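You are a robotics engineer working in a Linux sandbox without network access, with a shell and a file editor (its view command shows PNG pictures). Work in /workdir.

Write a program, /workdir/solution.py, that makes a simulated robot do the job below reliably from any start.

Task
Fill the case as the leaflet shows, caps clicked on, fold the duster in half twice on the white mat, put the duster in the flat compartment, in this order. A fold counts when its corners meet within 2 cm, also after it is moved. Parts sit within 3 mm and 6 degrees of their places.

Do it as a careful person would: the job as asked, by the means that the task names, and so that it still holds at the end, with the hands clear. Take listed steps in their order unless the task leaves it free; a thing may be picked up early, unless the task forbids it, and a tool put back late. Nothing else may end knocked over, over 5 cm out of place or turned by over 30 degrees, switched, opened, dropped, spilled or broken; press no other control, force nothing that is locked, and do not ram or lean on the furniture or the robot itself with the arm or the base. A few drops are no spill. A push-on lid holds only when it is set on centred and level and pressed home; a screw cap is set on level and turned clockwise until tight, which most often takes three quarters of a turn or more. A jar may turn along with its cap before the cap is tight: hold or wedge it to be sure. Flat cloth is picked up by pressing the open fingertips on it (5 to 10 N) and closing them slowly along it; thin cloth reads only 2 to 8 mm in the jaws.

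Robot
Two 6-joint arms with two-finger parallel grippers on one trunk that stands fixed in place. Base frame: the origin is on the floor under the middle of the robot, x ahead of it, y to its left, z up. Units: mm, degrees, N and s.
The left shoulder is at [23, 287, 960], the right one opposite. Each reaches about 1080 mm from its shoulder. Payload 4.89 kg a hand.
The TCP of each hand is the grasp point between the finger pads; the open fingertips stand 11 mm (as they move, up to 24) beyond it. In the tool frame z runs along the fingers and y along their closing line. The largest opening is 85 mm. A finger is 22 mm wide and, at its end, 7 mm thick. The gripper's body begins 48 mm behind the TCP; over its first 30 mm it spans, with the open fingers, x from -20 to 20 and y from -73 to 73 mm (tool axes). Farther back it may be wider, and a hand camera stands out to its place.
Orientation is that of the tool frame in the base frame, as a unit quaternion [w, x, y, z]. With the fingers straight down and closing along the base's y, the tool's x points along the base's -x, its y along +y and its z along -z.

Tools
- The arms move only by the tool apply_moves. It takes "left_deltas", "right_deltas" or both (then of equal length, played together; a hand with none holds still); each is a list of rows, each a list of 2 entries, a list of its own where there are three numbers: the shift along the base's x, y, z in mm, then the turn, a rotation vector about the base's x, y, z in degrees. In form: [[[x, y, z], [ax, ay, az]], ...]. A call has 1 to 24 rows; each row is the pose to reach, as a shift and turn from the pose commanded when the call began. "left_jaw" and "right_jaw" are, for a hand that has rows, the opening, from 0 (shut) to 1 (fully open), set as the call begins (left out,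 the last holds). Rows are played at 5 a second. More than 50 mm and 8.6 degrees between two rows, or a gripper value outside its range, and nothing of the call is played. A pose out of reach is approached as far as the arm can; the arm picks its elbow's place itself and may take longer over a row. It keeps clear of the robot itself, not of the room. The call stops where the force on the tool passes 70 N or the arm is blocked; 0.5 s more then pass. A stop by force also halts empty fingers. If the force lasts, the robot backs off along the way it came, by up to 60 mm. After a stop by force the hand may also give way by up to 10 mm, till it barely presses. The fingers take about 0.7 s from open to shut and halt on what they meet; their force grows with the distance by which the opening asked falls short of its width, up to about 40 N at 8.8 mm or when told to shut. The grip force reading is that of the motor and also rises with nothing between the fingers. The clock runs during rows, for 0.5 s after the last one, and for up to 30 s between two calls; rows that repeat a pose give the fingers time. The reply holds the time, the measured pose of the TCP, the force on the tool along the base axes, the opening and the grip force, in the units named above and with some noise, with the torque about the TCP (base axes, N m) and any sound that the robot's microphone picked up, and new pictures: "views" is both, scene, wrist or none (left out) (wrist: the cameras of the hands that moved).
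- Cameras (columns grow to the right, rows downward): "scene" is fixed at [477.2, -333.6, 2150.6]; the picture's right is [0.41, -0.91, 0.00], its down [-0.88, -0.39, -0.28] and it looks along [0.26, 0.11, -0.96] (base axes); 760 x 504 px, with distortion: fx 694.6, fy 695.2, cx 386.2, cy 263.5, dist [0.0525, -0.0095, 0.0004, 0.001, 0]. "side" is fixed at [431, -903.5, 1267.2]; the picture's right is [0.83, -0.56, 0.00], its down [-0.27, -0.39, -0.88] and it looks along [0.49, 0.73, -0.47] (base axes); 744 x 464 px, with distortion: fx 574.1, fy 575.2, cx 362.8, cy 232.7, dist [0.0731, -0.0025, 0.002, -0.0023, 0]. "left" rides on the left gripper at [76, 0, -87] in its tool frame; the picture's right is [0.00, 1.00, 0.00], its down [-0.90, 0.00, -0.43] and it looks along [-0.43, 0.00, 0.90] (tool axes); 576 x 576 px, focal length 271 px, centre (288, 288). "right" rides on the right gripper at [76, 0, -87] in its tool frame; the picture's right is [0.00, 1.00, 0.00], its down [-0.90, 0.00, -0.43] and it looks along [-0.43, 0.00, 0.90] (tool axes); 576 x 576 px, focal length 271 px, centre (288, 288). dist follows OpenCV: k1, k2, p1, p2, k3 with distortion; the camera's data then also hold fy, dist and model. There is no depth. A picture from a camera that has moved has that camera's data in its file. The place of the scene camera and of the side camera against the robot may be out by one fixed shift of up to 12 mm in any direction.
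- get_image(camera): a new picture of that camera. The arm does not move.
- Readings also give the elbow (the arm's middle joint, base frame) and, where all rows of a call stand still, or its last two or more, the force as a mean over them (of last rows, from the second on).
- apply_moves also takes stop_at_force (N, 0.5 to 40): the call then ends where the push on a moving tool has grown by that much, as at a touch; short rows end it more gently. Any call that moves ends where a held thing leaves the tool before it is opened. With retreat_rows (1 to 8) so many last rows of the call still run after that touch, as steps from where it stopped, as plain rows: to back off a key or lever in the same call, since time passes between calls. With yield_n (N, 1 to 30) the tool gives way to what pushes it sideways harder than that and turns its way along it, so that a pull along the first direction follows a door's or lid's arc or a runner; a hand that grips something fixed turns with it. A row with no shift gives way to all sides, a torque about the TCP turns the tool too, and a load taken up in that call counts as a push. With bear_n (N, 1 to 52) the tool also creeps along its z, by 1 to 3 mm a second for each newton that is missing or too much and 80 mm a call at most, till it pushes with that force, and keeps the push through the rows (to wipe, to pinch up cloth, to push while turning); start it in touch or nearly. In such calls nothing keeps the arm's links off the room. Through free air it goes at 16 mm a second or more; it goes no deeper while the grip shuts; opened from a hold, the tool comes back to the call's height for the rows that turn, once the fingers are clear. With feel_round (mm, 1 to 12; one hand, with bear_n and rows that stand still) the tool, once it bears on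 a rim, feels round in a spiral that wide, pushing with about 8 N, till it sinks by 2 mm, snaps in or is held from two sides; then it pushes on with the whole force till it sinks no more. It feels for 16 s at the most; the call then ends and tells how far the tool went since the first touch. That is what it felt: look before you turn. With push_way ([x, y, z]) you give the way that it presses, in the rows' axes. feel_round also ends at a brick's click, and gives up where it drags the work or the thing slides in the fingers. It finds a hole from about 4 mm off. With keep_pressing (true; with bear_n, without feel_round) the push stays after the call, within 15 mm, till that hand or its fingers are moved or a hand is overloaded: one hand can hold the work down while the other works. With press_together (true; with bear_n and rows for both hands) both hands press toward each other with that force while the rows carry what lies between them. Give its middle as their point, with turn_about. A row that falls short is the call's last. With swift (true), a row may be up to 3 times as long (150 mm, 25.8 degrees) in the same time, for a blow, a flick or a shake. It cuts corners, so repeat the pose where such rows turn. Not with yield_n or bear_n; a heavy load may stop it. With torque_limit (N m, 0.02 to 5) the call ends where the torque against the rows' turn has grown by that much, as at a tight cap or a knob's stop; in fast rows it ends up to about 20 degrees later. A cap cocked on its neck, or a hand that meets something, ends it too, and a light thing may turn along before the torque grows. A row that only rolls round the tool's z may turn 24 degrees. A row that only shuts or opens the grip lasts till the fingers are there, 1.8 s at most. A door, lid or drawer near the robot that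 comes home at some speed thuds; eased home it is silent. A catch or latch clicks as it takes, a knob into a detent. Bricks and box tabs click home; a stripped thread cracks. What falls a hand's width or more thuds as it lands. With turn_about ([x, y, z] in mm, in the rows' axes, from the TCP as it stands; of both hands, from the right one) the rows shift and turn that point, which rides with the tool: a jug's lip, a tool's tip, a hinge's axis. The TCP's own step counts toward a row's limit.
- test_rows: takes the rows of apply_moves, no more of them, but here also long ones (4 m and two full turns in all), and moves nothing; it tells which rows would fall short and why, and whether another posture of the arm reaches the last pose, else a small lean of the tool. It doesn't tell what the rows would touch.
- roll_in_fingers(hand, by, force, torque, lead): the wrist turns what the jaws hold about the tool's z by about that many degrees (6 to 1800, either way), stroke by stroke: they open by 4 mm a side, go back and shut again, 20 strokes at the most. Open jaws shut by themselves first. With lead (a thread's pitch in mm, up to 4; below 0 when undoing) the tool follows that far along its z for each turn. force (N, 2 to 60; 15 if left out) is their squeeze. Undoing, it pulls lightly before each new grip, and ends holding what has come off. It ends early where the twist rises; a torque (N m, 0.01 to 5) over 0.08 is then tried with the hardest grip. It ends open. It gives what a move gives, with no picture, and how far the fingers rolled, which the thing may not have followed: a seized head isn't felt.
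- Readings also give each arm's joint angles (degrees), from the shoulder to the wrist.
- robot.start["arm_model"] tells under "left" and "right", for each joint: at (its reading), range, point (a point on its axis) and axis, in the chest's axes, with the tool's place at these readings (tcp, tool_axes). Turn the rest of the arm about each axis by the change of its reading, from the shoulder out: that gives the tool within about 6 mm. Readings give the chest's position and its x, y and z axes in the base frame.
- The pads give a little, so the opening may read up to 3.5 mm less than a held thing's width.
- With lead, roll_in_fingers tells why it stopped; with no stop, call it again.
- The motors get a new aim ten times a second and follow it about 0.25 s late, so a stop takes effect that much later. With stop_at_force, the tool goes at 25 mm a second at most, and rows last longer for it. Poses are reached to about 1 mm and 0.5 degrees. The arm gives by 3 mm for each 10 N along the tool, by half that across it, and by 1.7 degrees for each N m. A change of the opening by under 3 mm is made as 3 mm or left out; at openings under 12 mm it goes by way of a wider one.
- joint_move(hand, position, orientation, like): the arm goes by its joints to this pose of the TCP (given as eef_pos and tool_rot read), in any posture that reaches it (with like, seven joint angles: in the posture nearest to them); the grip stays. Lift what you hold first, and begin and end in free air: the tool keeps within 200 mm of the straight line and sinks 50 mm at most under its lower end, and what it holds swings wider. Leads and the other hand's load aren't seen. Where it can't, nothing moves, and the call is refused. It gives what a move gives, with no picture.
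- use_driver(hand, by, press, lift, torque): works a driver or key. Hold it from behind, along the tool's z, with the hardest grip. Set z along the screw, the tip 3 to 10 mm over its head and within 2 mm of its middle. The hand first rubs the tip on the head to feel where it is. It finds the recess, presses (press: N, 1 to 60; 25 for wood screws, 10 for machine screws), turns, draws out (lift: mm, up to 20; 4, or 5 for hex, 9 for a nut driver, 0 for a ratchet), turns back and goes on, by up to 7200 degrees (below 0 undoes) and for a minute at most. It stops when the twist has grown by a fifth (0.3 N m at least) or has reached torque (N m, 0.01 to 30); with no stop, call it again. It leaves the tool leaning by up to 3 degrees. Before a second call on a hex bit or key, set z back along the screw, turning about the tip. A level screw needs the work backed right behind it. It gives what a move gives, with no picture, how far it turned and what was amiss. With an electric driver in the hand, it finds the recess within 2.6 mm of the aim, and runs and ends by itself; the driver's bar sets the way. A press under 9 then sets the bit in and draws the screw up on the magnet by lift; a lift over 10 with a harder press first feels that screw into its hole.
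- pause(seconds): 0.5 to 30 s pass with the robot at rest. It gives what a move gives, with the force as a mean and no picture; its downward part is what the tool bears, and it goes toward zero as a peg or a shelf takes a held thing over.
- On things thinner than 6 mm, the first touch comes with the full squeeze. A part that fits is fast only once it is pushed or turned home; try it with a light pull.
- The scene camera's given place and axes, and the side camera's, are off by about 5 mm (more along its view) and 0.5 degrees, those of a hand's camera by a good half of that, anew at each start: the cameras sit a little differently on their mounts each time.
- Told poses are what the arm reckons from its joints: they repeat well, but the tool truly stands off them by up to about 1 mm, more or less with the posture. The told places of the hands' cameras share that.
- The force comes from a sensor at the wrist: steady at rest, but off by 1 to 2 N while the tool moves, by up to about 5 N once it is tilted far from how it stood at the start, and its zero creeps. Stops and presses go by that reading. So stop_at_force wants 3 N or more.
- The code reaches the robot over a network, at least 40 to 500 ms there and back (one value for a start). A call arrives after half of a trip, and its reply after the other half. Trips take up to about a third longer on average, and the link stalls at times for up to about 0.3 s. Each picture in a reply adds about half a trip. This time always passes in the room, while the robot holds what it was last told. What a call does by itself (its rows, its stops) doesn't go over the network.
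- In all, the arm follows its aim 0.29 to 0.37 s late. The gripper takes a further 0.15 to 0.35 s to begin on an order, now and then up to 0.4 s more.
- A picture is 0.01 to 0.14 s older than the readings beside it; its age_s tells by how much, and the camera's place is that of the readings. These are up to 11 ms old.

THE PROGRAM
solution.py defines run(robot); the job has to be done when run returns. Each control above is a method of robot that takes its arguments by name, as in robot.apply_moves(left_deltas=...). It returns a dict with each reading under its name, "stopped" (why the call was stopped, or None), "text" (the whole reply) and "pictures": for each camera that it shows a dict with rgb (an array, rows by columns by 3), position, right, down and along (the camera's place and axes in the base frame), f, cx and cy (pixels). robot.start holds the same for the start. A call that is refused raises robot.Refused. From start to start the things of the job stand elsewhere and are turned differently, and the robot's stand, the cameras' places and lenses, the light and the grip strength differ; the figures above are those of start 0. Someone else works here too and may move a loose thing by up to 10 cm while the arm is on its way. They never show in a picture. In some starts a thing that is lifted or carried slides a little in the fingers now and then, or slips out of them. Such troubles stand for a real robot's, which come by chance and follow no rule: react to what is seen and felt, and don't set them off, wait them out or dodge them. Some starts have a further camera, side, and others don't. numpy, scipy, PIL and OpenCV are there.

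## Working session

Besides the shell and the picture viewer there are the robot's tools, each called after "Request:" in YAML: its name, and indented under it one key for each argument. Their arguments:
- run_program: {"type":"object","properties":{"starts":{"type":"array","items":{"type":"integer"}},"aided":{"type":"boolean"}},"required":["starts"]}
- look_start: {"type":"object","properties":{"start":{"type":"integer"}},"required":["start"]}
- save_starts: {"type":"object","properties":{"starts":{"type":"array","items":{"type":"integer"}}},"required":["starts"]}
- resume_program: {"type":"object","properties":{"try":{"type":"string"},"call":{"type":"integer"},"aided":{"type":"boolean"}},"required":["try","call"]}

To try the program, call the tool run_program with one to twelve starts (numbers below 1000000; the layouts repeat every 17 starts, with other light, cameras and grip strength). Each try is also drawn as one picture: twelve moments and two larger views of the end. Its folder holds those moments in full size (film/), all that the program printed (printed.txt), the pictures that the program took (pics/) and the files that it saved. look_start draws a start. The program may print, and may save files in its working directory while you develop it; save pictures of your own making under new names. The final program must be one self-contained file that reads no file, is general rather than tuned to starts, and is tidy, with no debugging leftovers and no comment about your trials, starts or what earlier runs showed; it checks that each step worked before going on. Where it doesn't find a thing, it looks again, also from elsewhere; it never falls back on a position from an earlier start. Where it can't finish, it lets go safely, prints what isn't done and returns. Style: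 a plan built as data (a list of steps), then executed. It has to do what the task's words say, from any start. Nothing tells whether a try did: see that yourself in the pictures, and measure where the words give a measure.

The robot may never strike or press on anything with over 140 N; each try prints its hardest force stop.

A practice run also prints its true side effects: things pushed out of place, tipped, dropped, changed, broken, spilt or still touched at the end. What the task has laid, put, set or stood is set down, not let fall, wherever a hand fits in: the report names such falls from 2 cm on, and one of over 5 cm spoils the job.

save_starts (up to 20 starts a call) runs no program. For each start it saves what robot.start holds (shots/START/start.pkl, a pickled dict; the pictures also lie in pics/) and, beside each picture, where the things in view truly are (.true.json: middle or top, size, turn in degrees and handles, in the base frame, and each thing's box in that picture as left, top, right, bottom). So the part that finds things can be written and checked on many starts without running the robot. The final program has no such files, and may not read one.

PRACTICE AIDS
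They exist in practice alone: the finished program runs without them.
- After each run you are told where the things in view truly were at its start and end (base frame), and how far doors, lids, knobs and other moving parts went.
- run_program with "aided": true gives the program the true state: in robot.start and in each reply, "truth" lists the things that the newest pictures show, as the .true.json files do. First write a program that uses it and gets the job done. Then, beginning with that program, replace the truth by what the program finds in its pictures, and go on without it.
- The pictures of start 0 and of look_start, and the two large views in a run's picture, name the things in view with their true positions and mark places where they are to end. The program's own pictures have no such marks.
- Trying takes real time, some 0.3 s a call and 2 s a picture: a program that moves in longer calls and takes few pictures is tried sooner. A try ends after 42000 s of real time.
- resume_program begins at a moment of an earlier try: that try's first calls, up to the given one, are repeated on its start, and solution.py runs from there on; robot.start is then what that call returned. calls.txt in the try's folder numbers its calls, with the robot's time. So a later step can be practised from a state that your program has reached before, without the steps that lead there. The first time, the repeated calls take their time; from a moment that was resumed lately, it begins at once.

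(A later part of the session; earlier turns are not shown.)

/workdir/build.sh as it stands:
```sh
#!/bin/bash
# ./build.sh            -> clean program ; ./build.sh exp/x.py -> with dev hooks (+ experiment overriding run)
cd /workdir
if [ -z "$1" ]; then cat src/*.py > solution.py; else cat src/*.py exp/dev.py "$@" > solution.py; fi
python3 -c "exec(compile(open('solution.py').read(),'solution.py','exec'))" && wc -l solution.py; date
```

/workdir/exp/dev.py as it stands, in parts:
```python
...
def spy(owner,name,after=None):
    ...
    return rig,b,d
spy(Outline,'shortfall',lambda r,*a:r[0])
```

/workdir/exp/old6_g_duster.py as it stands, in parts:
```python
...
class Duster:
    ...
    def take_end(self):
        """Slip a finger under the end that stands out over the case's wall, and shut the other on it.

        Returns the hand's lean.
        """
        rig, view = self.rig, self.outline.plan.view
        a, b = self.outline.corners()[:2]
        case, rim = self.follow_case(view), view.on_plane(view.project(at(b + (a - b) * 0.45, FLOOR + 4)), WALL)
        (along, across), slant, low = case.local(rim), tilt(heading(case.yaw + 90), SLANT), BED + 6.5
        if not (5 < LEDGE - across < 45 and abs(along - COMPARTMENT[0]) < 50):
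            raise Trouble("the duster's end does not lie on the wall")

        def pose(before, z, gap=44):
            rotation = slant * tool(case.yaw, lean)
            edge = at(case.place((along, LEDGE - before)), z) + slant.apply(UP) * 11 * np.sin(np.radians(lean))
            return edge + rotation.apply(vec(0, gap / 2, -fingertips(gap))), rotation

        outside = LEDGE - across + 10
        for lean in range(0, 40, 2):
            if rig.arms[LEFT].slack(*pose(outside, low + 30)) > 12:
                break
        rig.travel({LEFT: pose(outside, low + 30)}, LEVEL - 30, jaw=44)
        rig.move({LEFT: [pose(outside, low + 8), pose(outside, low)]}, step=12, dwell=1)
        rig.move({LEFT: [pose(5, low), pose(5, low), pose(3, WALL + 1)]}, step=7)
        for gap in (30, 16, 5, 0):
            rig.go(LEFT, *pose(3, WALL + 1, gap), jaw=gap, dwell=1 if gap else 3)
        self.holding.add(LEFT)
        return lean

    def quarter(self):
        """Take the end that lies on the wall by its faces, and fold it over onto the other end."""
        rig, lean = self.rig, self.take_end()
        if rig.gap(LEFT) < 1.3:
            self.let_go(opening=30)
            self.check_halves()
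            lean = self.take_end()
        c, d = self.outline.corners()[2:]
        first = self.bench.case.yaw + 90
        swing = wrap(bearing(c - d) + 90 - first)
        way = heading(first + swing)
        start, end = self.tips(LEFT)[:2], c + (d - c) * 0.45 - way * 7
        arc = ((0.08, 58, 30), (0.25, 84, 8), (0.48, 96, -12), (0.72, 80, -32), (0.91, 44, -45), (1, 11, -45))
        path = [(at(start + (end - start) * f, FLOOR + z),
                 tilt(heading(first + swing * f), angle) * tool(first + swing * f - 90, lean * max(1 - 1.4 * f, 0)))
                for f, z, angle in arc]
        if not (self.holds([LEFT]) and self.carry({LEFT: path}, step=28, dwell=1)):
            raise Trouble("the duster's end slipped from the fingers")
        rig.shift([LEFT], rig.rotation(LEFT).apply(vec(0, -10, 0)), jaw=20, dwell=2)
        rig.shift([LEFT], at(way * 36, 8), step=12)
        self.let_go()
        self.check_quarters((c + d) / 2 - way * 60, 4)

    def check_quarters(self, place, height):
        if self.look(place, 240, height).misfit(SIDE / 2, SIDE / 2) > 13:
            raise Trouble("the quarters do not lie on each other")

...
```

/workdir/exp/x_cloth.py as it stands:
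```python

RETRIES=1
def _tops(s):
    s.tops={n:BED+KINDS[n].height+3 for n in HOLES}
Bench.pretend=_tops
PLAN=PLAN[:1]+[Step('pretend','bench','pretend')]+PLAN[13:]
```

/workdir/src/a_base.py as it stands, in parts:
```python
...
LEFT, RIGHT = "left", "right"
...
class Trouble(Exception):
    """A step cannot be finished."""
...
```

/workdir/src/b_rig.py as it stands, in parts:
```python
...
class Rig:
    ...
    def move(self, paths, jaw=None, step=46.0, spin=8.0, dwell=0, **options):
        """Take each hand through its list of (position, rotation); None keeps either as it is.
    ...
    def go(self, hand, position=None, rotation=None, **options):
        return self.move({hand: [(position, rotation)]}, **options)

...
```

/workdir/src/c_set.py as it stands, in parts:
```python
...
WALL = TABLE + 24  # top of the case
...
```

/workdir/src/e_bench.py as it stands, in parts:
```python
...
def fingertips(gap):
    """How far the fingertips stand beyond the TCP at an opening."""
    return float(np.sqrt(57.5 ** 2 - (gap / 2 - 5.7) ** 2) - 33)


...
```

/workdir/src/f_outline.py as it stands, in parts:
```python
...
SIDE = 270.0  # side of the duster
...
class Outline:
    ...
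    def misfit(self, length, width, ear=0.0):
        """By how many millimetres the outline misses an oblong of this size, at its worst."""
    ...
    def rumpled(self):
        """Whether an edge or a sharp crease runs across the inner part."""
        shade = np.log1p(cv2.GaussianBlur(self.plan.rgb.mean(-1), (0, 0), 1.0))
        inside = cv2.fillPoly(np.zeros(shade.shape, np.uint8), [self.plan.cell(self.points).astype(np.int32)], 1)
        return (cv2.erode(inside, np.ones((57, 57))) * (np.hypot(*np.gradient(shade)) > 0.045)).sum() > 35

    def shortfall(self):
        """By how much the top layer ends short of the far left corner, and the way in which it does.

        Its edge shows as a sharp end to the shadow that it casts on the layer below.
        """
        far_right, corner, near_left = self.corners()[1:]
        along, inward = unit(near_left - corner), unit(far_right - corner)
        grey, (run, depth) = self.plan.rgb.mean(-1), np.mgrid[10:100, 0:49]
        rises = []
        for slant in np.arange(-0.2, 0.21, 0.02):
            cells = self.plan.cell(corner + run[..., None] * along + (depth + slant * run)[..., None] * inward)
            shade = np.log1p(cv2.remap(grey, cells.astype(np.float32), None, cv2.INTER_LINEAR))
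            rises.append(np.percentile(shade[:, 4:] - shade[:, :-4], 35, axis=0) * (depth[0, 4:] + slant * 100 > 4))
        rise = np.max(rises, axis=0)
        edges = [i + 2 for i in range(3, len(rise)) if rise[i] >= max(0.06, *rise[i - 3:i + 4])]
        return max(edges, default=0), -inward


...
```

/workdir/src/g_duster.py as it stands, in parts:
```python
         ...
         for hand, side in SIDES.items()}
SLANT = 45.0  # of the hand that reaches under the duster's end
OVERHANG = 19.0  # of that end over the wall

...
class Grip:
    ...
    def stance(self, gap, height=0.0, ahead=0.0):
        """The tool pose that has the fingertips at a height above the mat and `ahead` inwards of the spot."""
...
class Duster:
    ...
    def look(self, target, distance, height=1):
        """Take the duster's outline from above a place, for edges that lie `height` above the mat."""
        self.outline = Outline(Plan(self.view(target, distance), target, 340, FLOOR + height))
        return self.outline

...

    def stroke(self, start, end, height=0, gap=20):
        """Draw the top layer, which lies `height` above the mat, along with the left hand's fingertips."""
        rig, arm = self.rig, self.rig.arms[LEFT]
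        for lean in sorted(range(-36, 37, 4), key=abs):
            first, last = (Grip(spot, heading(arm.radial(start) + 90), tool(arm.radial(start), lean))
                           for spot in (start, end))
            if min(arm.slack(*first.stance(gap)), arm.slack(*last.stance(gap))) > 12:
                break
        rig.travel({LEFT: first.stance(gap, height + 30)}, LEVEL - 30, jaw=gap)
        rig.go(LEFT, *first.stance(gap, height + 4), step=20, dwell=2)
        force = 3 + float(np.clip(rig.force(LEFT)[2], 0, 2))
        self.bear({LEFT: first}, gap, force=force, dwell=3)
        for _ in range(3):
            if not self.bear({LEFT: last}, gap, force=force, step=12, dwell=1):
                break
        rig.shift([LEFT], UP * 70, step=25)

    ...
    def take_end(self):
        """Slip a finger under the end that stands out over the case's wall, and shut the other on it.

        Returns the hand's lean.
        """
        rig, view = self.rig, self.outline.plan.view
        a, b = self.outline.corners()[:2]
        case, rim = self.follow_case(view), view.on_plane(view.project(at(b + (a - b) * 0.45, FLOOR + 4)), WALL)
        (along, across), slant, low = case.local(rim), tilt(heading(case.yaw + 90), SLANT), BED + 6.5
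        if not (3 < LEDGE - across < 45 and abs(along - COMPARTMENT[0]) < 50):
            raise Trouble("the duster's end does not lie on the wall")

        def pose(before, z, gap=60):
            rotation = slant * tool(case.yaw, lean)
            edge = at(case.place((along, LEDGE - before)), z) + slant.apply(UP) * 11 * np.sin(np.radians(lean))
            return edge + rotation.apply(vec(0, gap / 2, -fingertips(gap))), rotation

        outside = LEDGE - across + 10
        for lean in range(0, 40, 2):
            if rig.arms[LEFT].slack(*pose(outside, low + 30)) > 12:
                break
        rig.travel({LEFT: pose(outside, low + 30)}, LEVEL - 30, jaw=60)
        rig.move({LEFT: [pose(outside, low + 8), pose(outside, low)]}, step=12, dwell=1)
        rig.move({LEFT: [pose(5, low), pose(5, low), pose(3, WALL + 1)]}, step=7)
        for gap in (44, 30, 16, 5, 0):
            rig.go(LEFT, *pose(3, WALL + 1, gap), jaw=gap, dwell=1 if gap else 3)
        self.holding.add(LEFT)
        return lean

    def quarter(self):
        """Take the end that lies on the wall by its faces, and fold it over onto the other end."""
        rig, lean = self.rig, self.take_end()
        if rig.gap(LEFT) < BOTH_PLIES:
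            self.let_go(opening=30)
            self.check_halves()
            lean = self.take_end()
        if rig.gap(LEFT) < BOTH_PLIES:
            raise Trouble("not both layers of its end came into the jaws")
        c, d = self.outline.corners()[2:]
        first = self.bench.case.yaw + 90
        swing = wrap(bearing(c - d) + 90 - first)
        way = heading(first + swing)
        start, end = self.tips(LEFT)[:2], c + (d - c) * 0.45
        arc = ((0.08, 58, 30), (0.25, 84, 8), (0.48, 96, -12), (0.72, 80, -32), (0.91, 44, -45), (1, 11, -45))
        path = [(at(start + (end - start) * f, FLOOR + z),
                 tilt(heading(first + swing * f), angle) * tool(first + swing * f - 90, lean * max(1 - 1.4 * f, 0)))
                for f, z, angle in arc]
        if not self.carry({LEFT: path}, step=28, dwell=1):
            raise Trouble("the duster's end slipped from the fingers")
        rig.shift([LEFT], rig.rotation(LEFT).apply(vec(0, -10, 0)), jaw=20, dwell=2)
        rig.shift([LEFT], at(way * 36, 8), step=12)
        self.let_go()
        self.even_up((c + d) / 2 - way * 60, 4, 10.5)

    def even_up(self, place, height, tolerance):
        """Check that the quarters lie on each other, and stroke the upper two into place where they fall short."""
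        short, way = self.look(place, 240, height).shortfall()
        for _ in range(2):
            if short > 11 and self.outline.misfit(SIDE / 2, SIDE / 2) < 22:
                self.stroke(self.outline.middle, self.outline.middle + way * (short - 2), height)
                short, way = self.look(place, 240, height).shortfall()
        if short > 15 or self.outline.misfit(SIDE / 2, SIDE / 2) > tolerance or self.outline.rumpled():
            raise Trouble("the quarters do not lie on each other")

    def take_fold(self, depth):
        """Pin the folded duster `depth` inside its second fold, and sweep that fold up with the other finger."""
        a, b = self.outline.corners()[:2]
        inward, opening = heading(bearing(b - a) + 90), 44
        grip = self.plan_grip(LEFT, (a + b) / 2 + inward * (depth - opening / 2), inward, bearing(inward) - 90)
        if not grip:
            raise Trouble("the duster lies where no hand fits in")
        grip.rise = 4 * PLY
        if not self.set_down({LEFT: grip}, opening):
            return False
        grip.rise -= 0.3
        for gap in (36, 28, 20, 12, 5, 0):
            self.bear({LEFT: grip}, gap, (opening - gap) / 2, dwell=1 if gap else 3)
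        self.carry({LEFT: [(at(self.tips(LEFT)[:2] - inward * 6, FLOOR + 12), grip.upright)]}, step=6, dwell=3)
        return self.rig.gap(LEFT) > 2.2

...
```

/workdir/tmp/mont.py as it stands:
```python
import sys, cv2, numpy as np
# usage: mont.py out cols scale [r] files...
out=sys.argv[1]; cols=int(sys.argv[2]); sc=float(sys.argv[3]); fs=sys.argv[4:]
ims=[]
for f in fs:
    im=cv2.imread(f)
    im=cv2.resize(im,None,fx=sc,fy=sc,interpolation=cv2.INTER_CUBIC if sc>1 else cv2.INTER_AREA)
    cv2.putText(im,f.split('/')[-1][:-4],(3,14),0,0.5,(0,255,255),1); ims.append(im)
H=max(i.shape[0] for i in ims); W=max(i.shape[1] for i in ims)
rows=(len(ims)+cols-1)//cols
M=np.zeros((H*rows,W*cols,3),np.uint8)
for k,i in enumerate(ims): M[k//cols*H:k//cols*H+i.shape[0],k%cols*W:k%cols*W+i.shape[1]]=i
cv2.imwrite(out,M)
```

```bash
cd /workdir && python3 - <<'E'
import re
p='src/g_duster.py'; s=open(p).read()
s=s.replace("SLANT = 45.0 ","SLANT = 55.0 ").replace("OVERHANG = 19.0 ","OVERHANG = 16.0 ")
s=s.replace("def pose(before, z, gap=60):","def pose(before, z, gap=44):")
s=s.replace("""LEVEL - 30, jaw=60)
        rig.move({LEFT: [pose(outside, low + 8), pose(outside, low)]}, step=12, dwell=1)
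        rig.move({LEFT: [pose(5, low), pose(5, low), pose(3, WALL + 1)]}, step=7)
        for gap in (44, 30, 16, 5, 0):
            rig.go(LEFT, *pose(3, WALL + 1, gap), jaw=gap, dwell=1 if gap else 3)
""","""LEVEL - 30, jaw=44)
        rig.move({LEFT: [pose(outside, low + 8), pose(outside, low)]}, step=12, dwell=1)
        rig.go(LEFT, *pose(12, low), step=7, dwell=1)
        rig.go(LEFT, *pose(3.5, WALL + 1.5, 0), jaw=0, dwell=3)
""")
a=s.index("    def even_up("); b=s.index("    def take_fold(")
s=s[:a]+'''    def check_quarters(self, place, height, tolerance):
        outline = self.look(place, 240, height)
        if outline.shortfall() > 15 or outline.misfit(SIDE / 2, SIDE / 2) > tolerance or outline.rumpled():
            raise Trouble("the quarters do not lie on each other")

'''+s[b:]
s=s.replace("self.even_up(","self.check_quarters(")
s=s.replace('''    def stroke(self, start, end, height=0, gap=20):
        """Draw the top layer, which lies `height` above the mat, along with the left hand's fingertips."""''','''    def stroke(self, start, end, gap=20):
        """Draw the top layer along with the left hand's fingertips."""''')
s=s.replace("first.stance(gap, height + 30)","first.stance(gap, 30)").replace("first.stance(gap, height + 4)","first.stance(gap, 4)")
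open(p,'w').write(s)
p='src/f_outline.py'; s=open(p).read()
s=s.replace("short of the far left corner, and the way in which it does.","short of the far left corner.").replace("return max(edges, default=0), -inward","return max(edges, default=0)")
open(p,'w').write(s)
p='exp/dev.py'; s=open(p).read()
s=s.replace("spy(Outline,'shortfall',lambda r,*a:r[0])","spy(Outline,'shortfall',lambda r,*a:r)\nspy(Outline,'rumpled',lambda r,*a:r)")
open(p,'w').write(s)
E
cat tmp/fake_air.py | head -70; cat tmp/zoom.py; N=0 python3 tmp/sum.py 056_start8 057_start21 059_start18 | grep -E "^(==|lay_tri)" | cut -c1-500
```

```text
import sys; sys.path.insert(0,'/workdir/tmp')
from fake import *
import cv2, traceback
os.makedirs('/tmp/fk',exist_ok=True); os.chdir('/tmp/fk'); os.system('rm -f /tmp/fk/*')
G={}; exec(compile(open('/workdir/solution.py').read(),'solution.py','exec'),G); globals().update({k:v for k,v in G.items() if k[0]!='_'})
ST={}
class PP(Plan):
    def __init__(s,view,target,half,z):
        s.scale=1.0; s.origin=target[:2]-half; s.view=view; s.seen=np.ones((680,680),bool); im=np.full((680,680,3),200,np.uint8)
        cv2.fillPoly(im,[s.cell(ST['mat']+np.array(ST['shapes'].pop(0))).astype(np.int32)],(110,60,150)); s._rgb=im.astype(np.float32)
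    rgb=property(lambda s:s._rgb)
G['Plan']=PP
class DD:
    def __init__(s,views,top): s.end=top-UP*ST["len"].pop(0)+vec(10,-10,0); s.bearing=ST["bear"]; s.offset=s.end-top+vec(0,50,0)
    def inside(s,d): return s.end+UP*(d-19)
G['Dangle']=DD; Duster.follow_case=lambda s,*a:s.bench.case; Duster.lies_flat=lambda s:s.outline.cover>0.9; Outline.misfit=lambda *a:0; Outline.shortfall=lambda s:(ST["short"].pop(0),vec(0,1)); Rig.gap=(lambda g:lambda s,h:max(g(s,h),3))(Rig.gap); Duster.find=lambda s:s.look(s.mat,400); G['snap']=lambda *a:0
class F2(Fake):
    def apply_moves(s,**a):
        fr=[f.name for f in traceback.extract_stack()[:-1] if f.name not in('move','go','shift','stay','travel','view','run','follow','_c','wrapped','carry','call')][-1]
        rows={}
        for h in HANDS:
            if h+'_deltas' not in a: continue
            p0=np.array(s.r[h+'_eef_pos']); q=s.r[h+'_tool_rot']; r0=Ro.from_quat([*q[1:],q[0]]); arm=ST['rig'].arms[h]; last=arm.twist(p0,r0)
            for d,t in a[h+'_deltas']:
                p=p0+d; r=Ro.from_rotvec(t,degrees=True)*r0; tw=arm.twist(p,r); n=at(heading(arm.plane(p,r)[0]+90),0); z=r.apply(UP)
                w=p-z*242; end=w-100*unit(np.cross(z,n))
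                m=ST['m'].setdefault((fr,h[0]),[999,0,0,0,9999,99,0]); m[0]=min(m[0],arm.slack(p,r)); m[1]=max(m[1],abs(tw)); m[2]=max(m[2],abs(tw-last)); m[3]=max(m[3],np.degrees(np.arcsin(abs(z@n)))); m[4]=min(m[4],end[2],w[2]); last=tw; m[6]=max(m[6],arm.bend(p,r)); m[5]=min(m[5],ST['b'].clearance(p,r,20,p[:2]+(200,0)))
        return Fake.apply_moves(s,**a)
for k in map(int,sys.argv[1:]):
  ST['m']={}
  for bear,l0 in ((-80,200),(0,290),(60,250),(-40,200)):
    ST.update(bear=bear,len=[l0,350,350,350],shapes=[[(-40,-100),(30,-110),(40,100),(-30,110)],[(15,-160),(15,220),(-175,30)],[(15,-160),(115,-60),(115,120),(15,220),(-175,30)],[(15,-160),(205,30),(15,220),(-175,30)]])
    R=F2(k); rig,b,d=cloth_setup(R); ST['rig']=rig; ST['b']=b; ST['mat']=d.mat; rig.travel(PARKED,990); t0=rig.reading['t']
    d.spread(); t1=rig.reading['t']; ST['shapes']+=[(b.case.place(q)-d.mat) for q in ([(-150,76),(-15,76),(-15,340),(-150,340)],[(-150,205),(-15,205),(-15,340),(-150,340)],[(-130,-65),(5,-65),(5,65),(-130,65)])]; ST["shapes"]+=ST["shapes"][-1:]; ST["short"]=[0,18,0]; d.halve(); d.quarter(); d.stow()
  print('start',k,d.mat,d.hanger().round(),'time %.0f'%(rig.reading['t']-t0),' '.join('%s.%s%s'%(f,h,np.round(m).astype(int).tolist()) for (f,h),m in ST['m'].items() if os.environ.get('ALL') or m[0]<10 or m[1]>172 or m[2]>15 or m[3]>68 or m[5]<10 or m[4]<900 or m[6]>271).replace(', ',','))
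  ST['m']={}
  for h in HANDS:
    rig.travel(READY,990); d.pitches={h:30}; d.carry({h:[(d.hanger(),d.wheeled(h,165))]}); d.holding={h}; ST['m']={}; d.put_down()
    print('   put_down',h,' '.join('%s.%s%s'%(f,h,np.round(m).astype(int).tolist()) for (f,h),m in ST['m'].items()).replace(', ',','))
import sys,pickle,numpy as np,cv2
exec(open('/workdir/solution.py').read().split('# ================================================================ dev')[0])
class Pl:
    def __init__(s,d): s.rgb=d['rgb'].astype(np.float32); s.seen=d['seen']; s.origin=d['origin']; s.scale=d['scale']
    place=Plan.place; cell=Plan.cell
ims=[]
for f in sys.argv[1:]:
    d=pickle.load(open('/workdir/runs/'+f+'.pkl','rb')); p=Pl(d); o=Outline(p)
    c=p.cell(o.middle).astype(int); H=95
    g=p.rgb.mean(-1); m=np.median(g[c[1]-30:c[1]+30,c[0]-30:c[0]+30])
    im=np.clip((g/m-0.55)/0.7*255,0,255).astype(np.uint8)[c[1]-H:c[1]+H,c[0]-H:c[0]+H]
    im=cv2.cvtColor(cv2.resize(im,None,fx=2.5,fy=2.5,interpolation=cv2.INTER_CUBIC),cv2.COLOR_GRAY2BGR)
    for t in (d['true'] if d['true'] is not None else []): cv2.circle(im,tuple(((p.cell(t)-c+H+.5)*2.5).astype(int).tolist()),3,(0,0,255),1)
    im=np.ascontiguousarray(im.transpose(1,0,2)[::-1,::-1]); cv2.putText(im,f,(5,15),0,0.5,(0,200,0),1); ims.append(im)
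while len(ims)%4: ims.append(ims[0]*0)
cv2.imwrite('/workdir/tmp/m.png',np.vstack([np.hstack(ims[i:i+4]) for i in range(0,len(ims),4)]))
== 056_start8
lay_triangle unroll [o292 0.54] stroke [o299 0.79] stroke [o306 0.91] [256,257,270,272] gaps [6,44,6,4]  [[-95,1,3],[6,-1,1],[1,1,0],[9,-1,-1]] mis10.1
== 057_start21
lay_triangle unroll [o091 0.55] stroke [o098 0.79] stroke [o105 0.92] [259,256,269,272] gaps [8,43,5,2]  [[1,1,1],[10,3,1],[-93,15,5],[8,2,3]] mis8.3
lay_triangle unroll [o212 0.43] stroke [o219 0.58] stroke [o226 0.84]
== 059_start18
lay_triangle unroll [o106 0.55] stroke [o113 0.81] stroke [o120 0.93] [259,256,269,271] gaps [5,41,9,2]  [[-88,2,1],[9,1,8],[-2,0,0],[8,-3,-1]] mis9.2
lay_triangle unroll [o231 0.52] stroke [o238 0.78] stroke [o245 0.92] [269,259,256,270] gaps [4,7,46,4]  [[0,1,3],[5,1,6],[-96,13,7],[8,3,2]] mis6.8
```

```bash
cd /workdir && N=0 python3 tmp/sum.py 055 057 058 059_start26 | grep -E "^(==|lay_tri)" | cut -c1-300; python3 tmp/mont.py tmp/m.png 4 0.7 runs/056_start8/o306.png runs/056_start8/o330.png runs/056_start8/o359.png runs/056_start8/o376.png runs/057_start21/o105.png runs/057_start21/o128.png runs/059_start18/o245.png runs/059_start18/o268.png
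```

```text
== 055_start0
== 057_start17
lay_triangle unroll [o063 0.51] stroke [o070 0.79] stroke [o077 0.92] [259,257,271,271] gaps [6,48,6,4]  [[-103,3,1],[9,0,1],[1,1,0],[9,1,1]] mis6.3
== 057_start20
lay_triangle unroll [o067 0.47] stroke [o074 0.71] stroke [o081 0.88] [258,253,268,272] gaps [6,65,6,3]  [[-2,-2,1],[7,-1,1],[-137,11,1],[8,0,-1]] stroke [o088 0.91] [259,256,268,271] gaps [6,54,6,3]  [[-2,-1,1],[8,-1,1],[-116,6,1],[8,1,-1]] mis6.3
== 057_start21
lay_triangle unroll [o091 0.55] stroke [o098 0.79] stroke [o105 0.92] [259,256,269,272] gaps [8,43,5,2]  [[1,1,1],[10,3,1],[-93,15,5],[8,2,3]] mis8.3
lay_triangle unroll [o212 0.43] stroke [o219 0.58] stroke [o226 0.84]
== 057_start23
lay_triangle unroll [o081 0.45] stroke <<#85 stops so far: 1, the hardest at 92 N | STOP 2 (left hand): the force o>> [o089 0.51] stroke [o096 0.65]
== 057_start26
lay_triangle unroll [o088 0.50] stroke [o095 0.76] stroke [o102 0.90] [263,257,256,268] gaps [3,6,47,6]  [[-96,9,1],[9,-2,1],[-1,0,1],[7,-1,-1]] mis6.4
lay_triangle unroll [o183 0.51] stroke [o190 0.78] stroke [o197 0.92] [260,255,268,272] gaps [5,44,8,4]  [[0,-2,1],[10,-1,-1],[-87,6,5],[7,-1,1]] mis8.0
== 057_start28
lay_triangle unroll [o076 0.50] stroke [o083 0.76] stroke [o090 0.93] [261,261,271,273] gaps [4,52,5,4]  [[-104,14,1],[6,-3,1],[1,-1,0],[8,1,-1]] mis7.4
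== 058_start17
lay_triangle unroll [o063 0.56] stroke [o070 0.80] stroke [o077 0.93] [261,258,269,271] gaps [5,47,6,3]  [[-102,4,1],[7,0,1],[0,1,0],[9,1,0]] mis6.1
== 058_start19
lay_triangle unroll [o167 0.49] stroke [o174 0.52] stroke [o181 0.73] stroke [o188 0.82]
lay_triangle unroll [o263 0.43] stroke [o270 0.50] stroke [o277 0.44]
== 058_start22
lay_triangle unroll [o063 0.57] stroke [o070 0.80] stroke [o077 0.92] [272,257,256,270] gaps [4,3,43,7]  [[-90,5,1],[4,-4,1],[-1,0,-1],[10,-1,-1]] mis7.3
== 058_start26
lay_triangle unroll [o091 0.49] stroke [o098 0.73] stroke [o105 0.91] [258,260,266,267] gaps [6,46,6,3]  [[-98,4,1],[8,-1,1],[-1,-1,1],[7,0,-1]] mis6.4
== 058_start28
== 058_start32
lay_triangle unroll [o063 0.55] stroke [o070 0.79] stroke [o077 0.93] [260,259,269,270] gaps [5,47,7,3]  [[-100,7,2],[6,-3,1],[-2,-1,0],[9,0,-1]] mis6.9
== 059_start26
lay_triangle unroll [o088 0.53] stroke [o095 0.80] stroke [o102 0.91] [254,255,270,269] gaps [5,41,7,2]  [[-90,-1,1],[8,-2,1],[-2,-1,0],[7,-1,-1]] mis7.1
```

View /workdir/tmp/m.png

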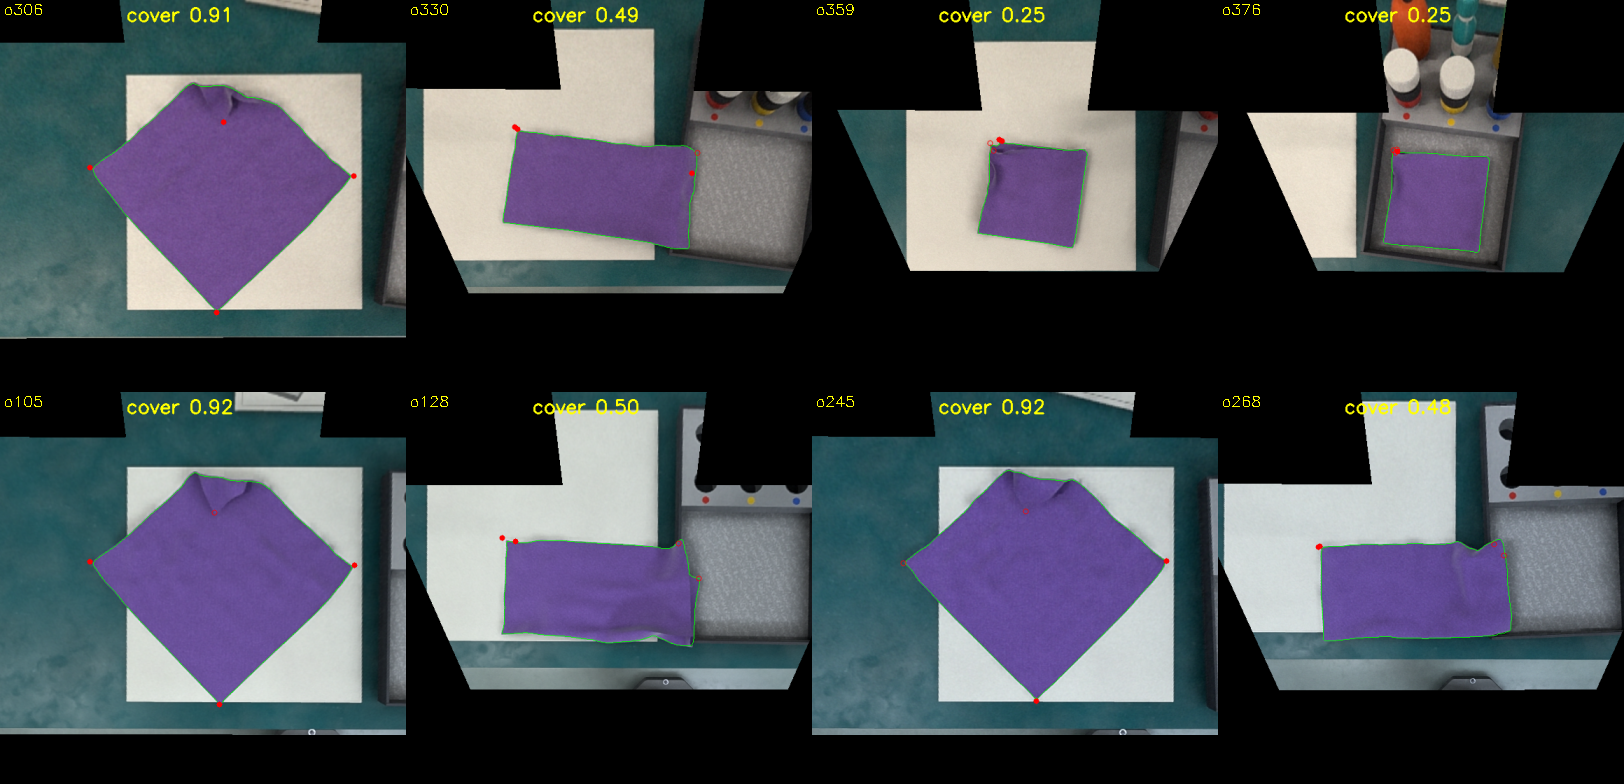

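```bash
cd /workdir && ./build.sh exp/x_cloth.py && python3 tmp/zoom.py 056_start8/o359 056_start8/o376 059_start18/o285 059_start18/o303 057_start17/o116 057_start20/o127 057_start28/o129 058_start17/o117 058_start22/o117 058_start26/o145 058_start32/o117 $(ls runs/061_start26/o*.pkl | tail -1 | sed 's/runs\///; s/.pkl//')
```

```text
1849 solution.py
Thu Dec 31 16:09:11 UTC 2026
```

View /workdir/tmp/m.png

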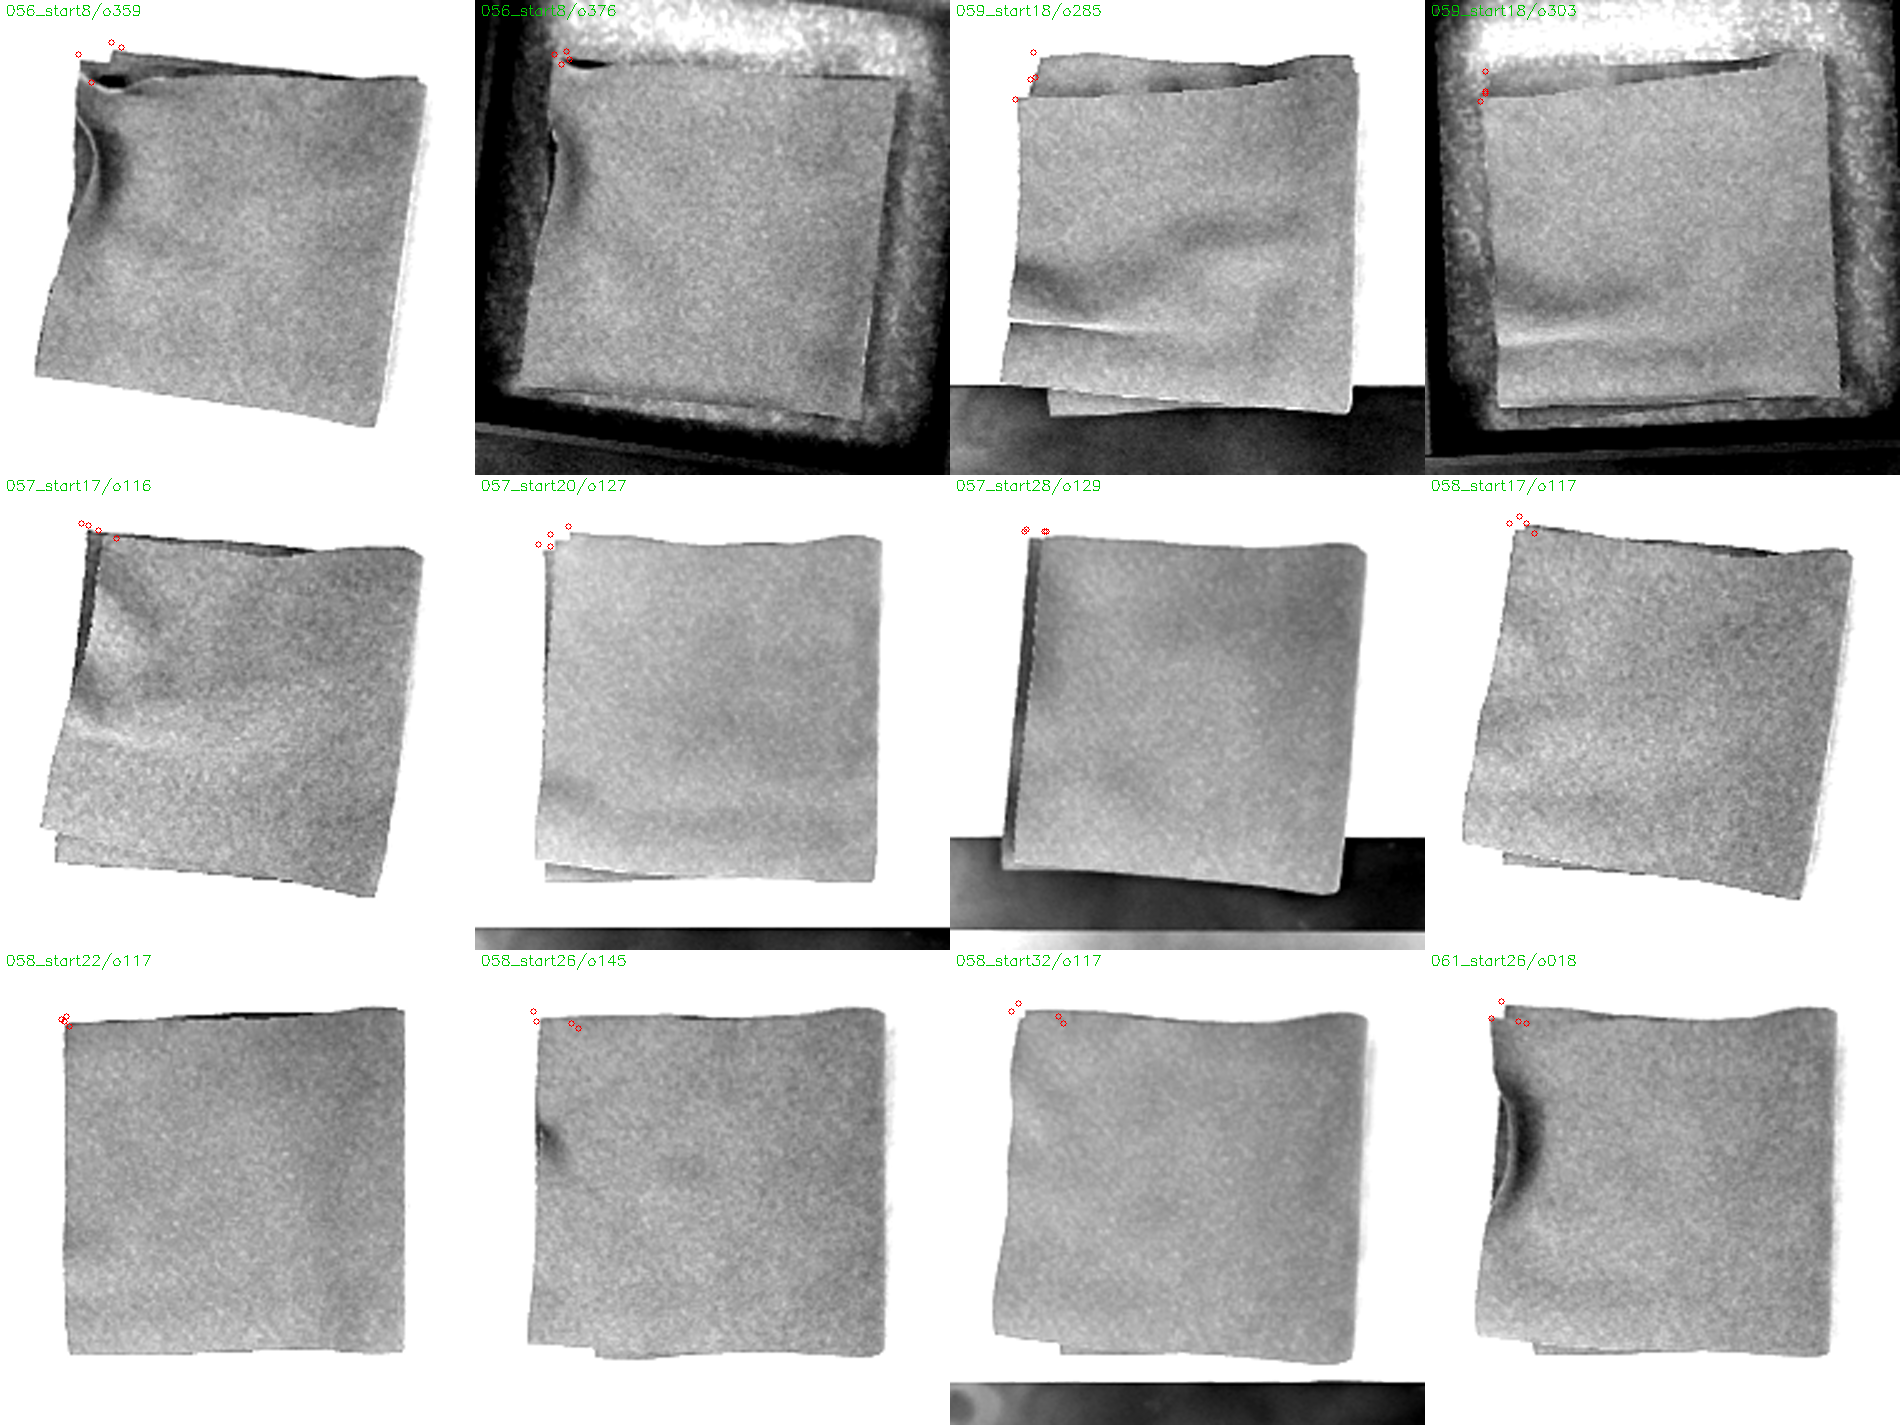

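```bash
cd /workdir && sed -i 's/Outline.shortfall=lambda s:(ST\["short"\].pop(0),vec(0,1))/Outline.shortfall=lambda s:0/; s/; ST\["shapes"\]+=ST\["shapes"\]\[-1:\]; ST\["short"\]=\[0,18,0\]//' tmp/fake_air.py && timeout 550 python3 tmp/fake_air.py 0 3 4 6 8 12 2>&1 | grep -v put_down | cut -c1-330 | tail -20; echo "" > exp/x_none.py; ./build.sh exp/x_none.py
```

```text
start 0 [840. 150.] [ 743.  125. 1533.] time 175 let_go.r[49,73,0,10,1017,5,120] stroke.l[6,12,3,1,1005,99,128] lay_halves.r[35,72,9,3,1014,5,120] take_end.l[16,20,1,60,896,5,114] quarter.l[38,19,5,55,919,7,131]
start 3 [440.  50.] [ 640.  130. 1562.] time 174 catch.r[40,58,13,49,971,99,272] let_go.r[81,70,0,9,1016,5,153] lay_halves.r[81,71,10,0,1014,5,155] take_end.l[19,72,4,25,918,4,108] quarter.l[55,68,6,45,940,6,179]
start 4 [690. 300.] [ 640.  165. 1562.] time 175 let_go.r[93,59,0,9,1013,5,127] lay_halves.r[33,58,9,0,1014,5,127] take_end.l[119,50,7,43,918,4,112] quarter.l[159,44,6,40,941,6,131]
start 6 [540. 150.] [ 640.  150. 1562.] time 173 let_go.r[246,64,0,9,1014,5,143] lay_halves.r[220,66,9,0,1014,5,143] take_end.l[57,64,6,33,918,4,109] quarter.l[99,59,6,44,941,6,150]
start 8 [790. 300.] [ 714.  157. 1535.] time 177 let_go.r[33,62,0,10,1004,5,118] lay_halves.r[31,61,9,3,1010,5,118] take_end.l[73,38,6,49,918,4,105] quarter.l[101,38,6,44,941,6,121]
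start 12 [740. 200.] [ 670.  165. 1562.] time 174 let_go.r[112,70,0,9,1015,5,130] lay_halves.r[60,73,9,0,1014,5,130] take_end.l[15,55,7,46,916,5,104] quarter.l[54,50,5,45,941,6,141]
1844 solution.py
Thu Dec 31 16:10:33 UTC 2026
```

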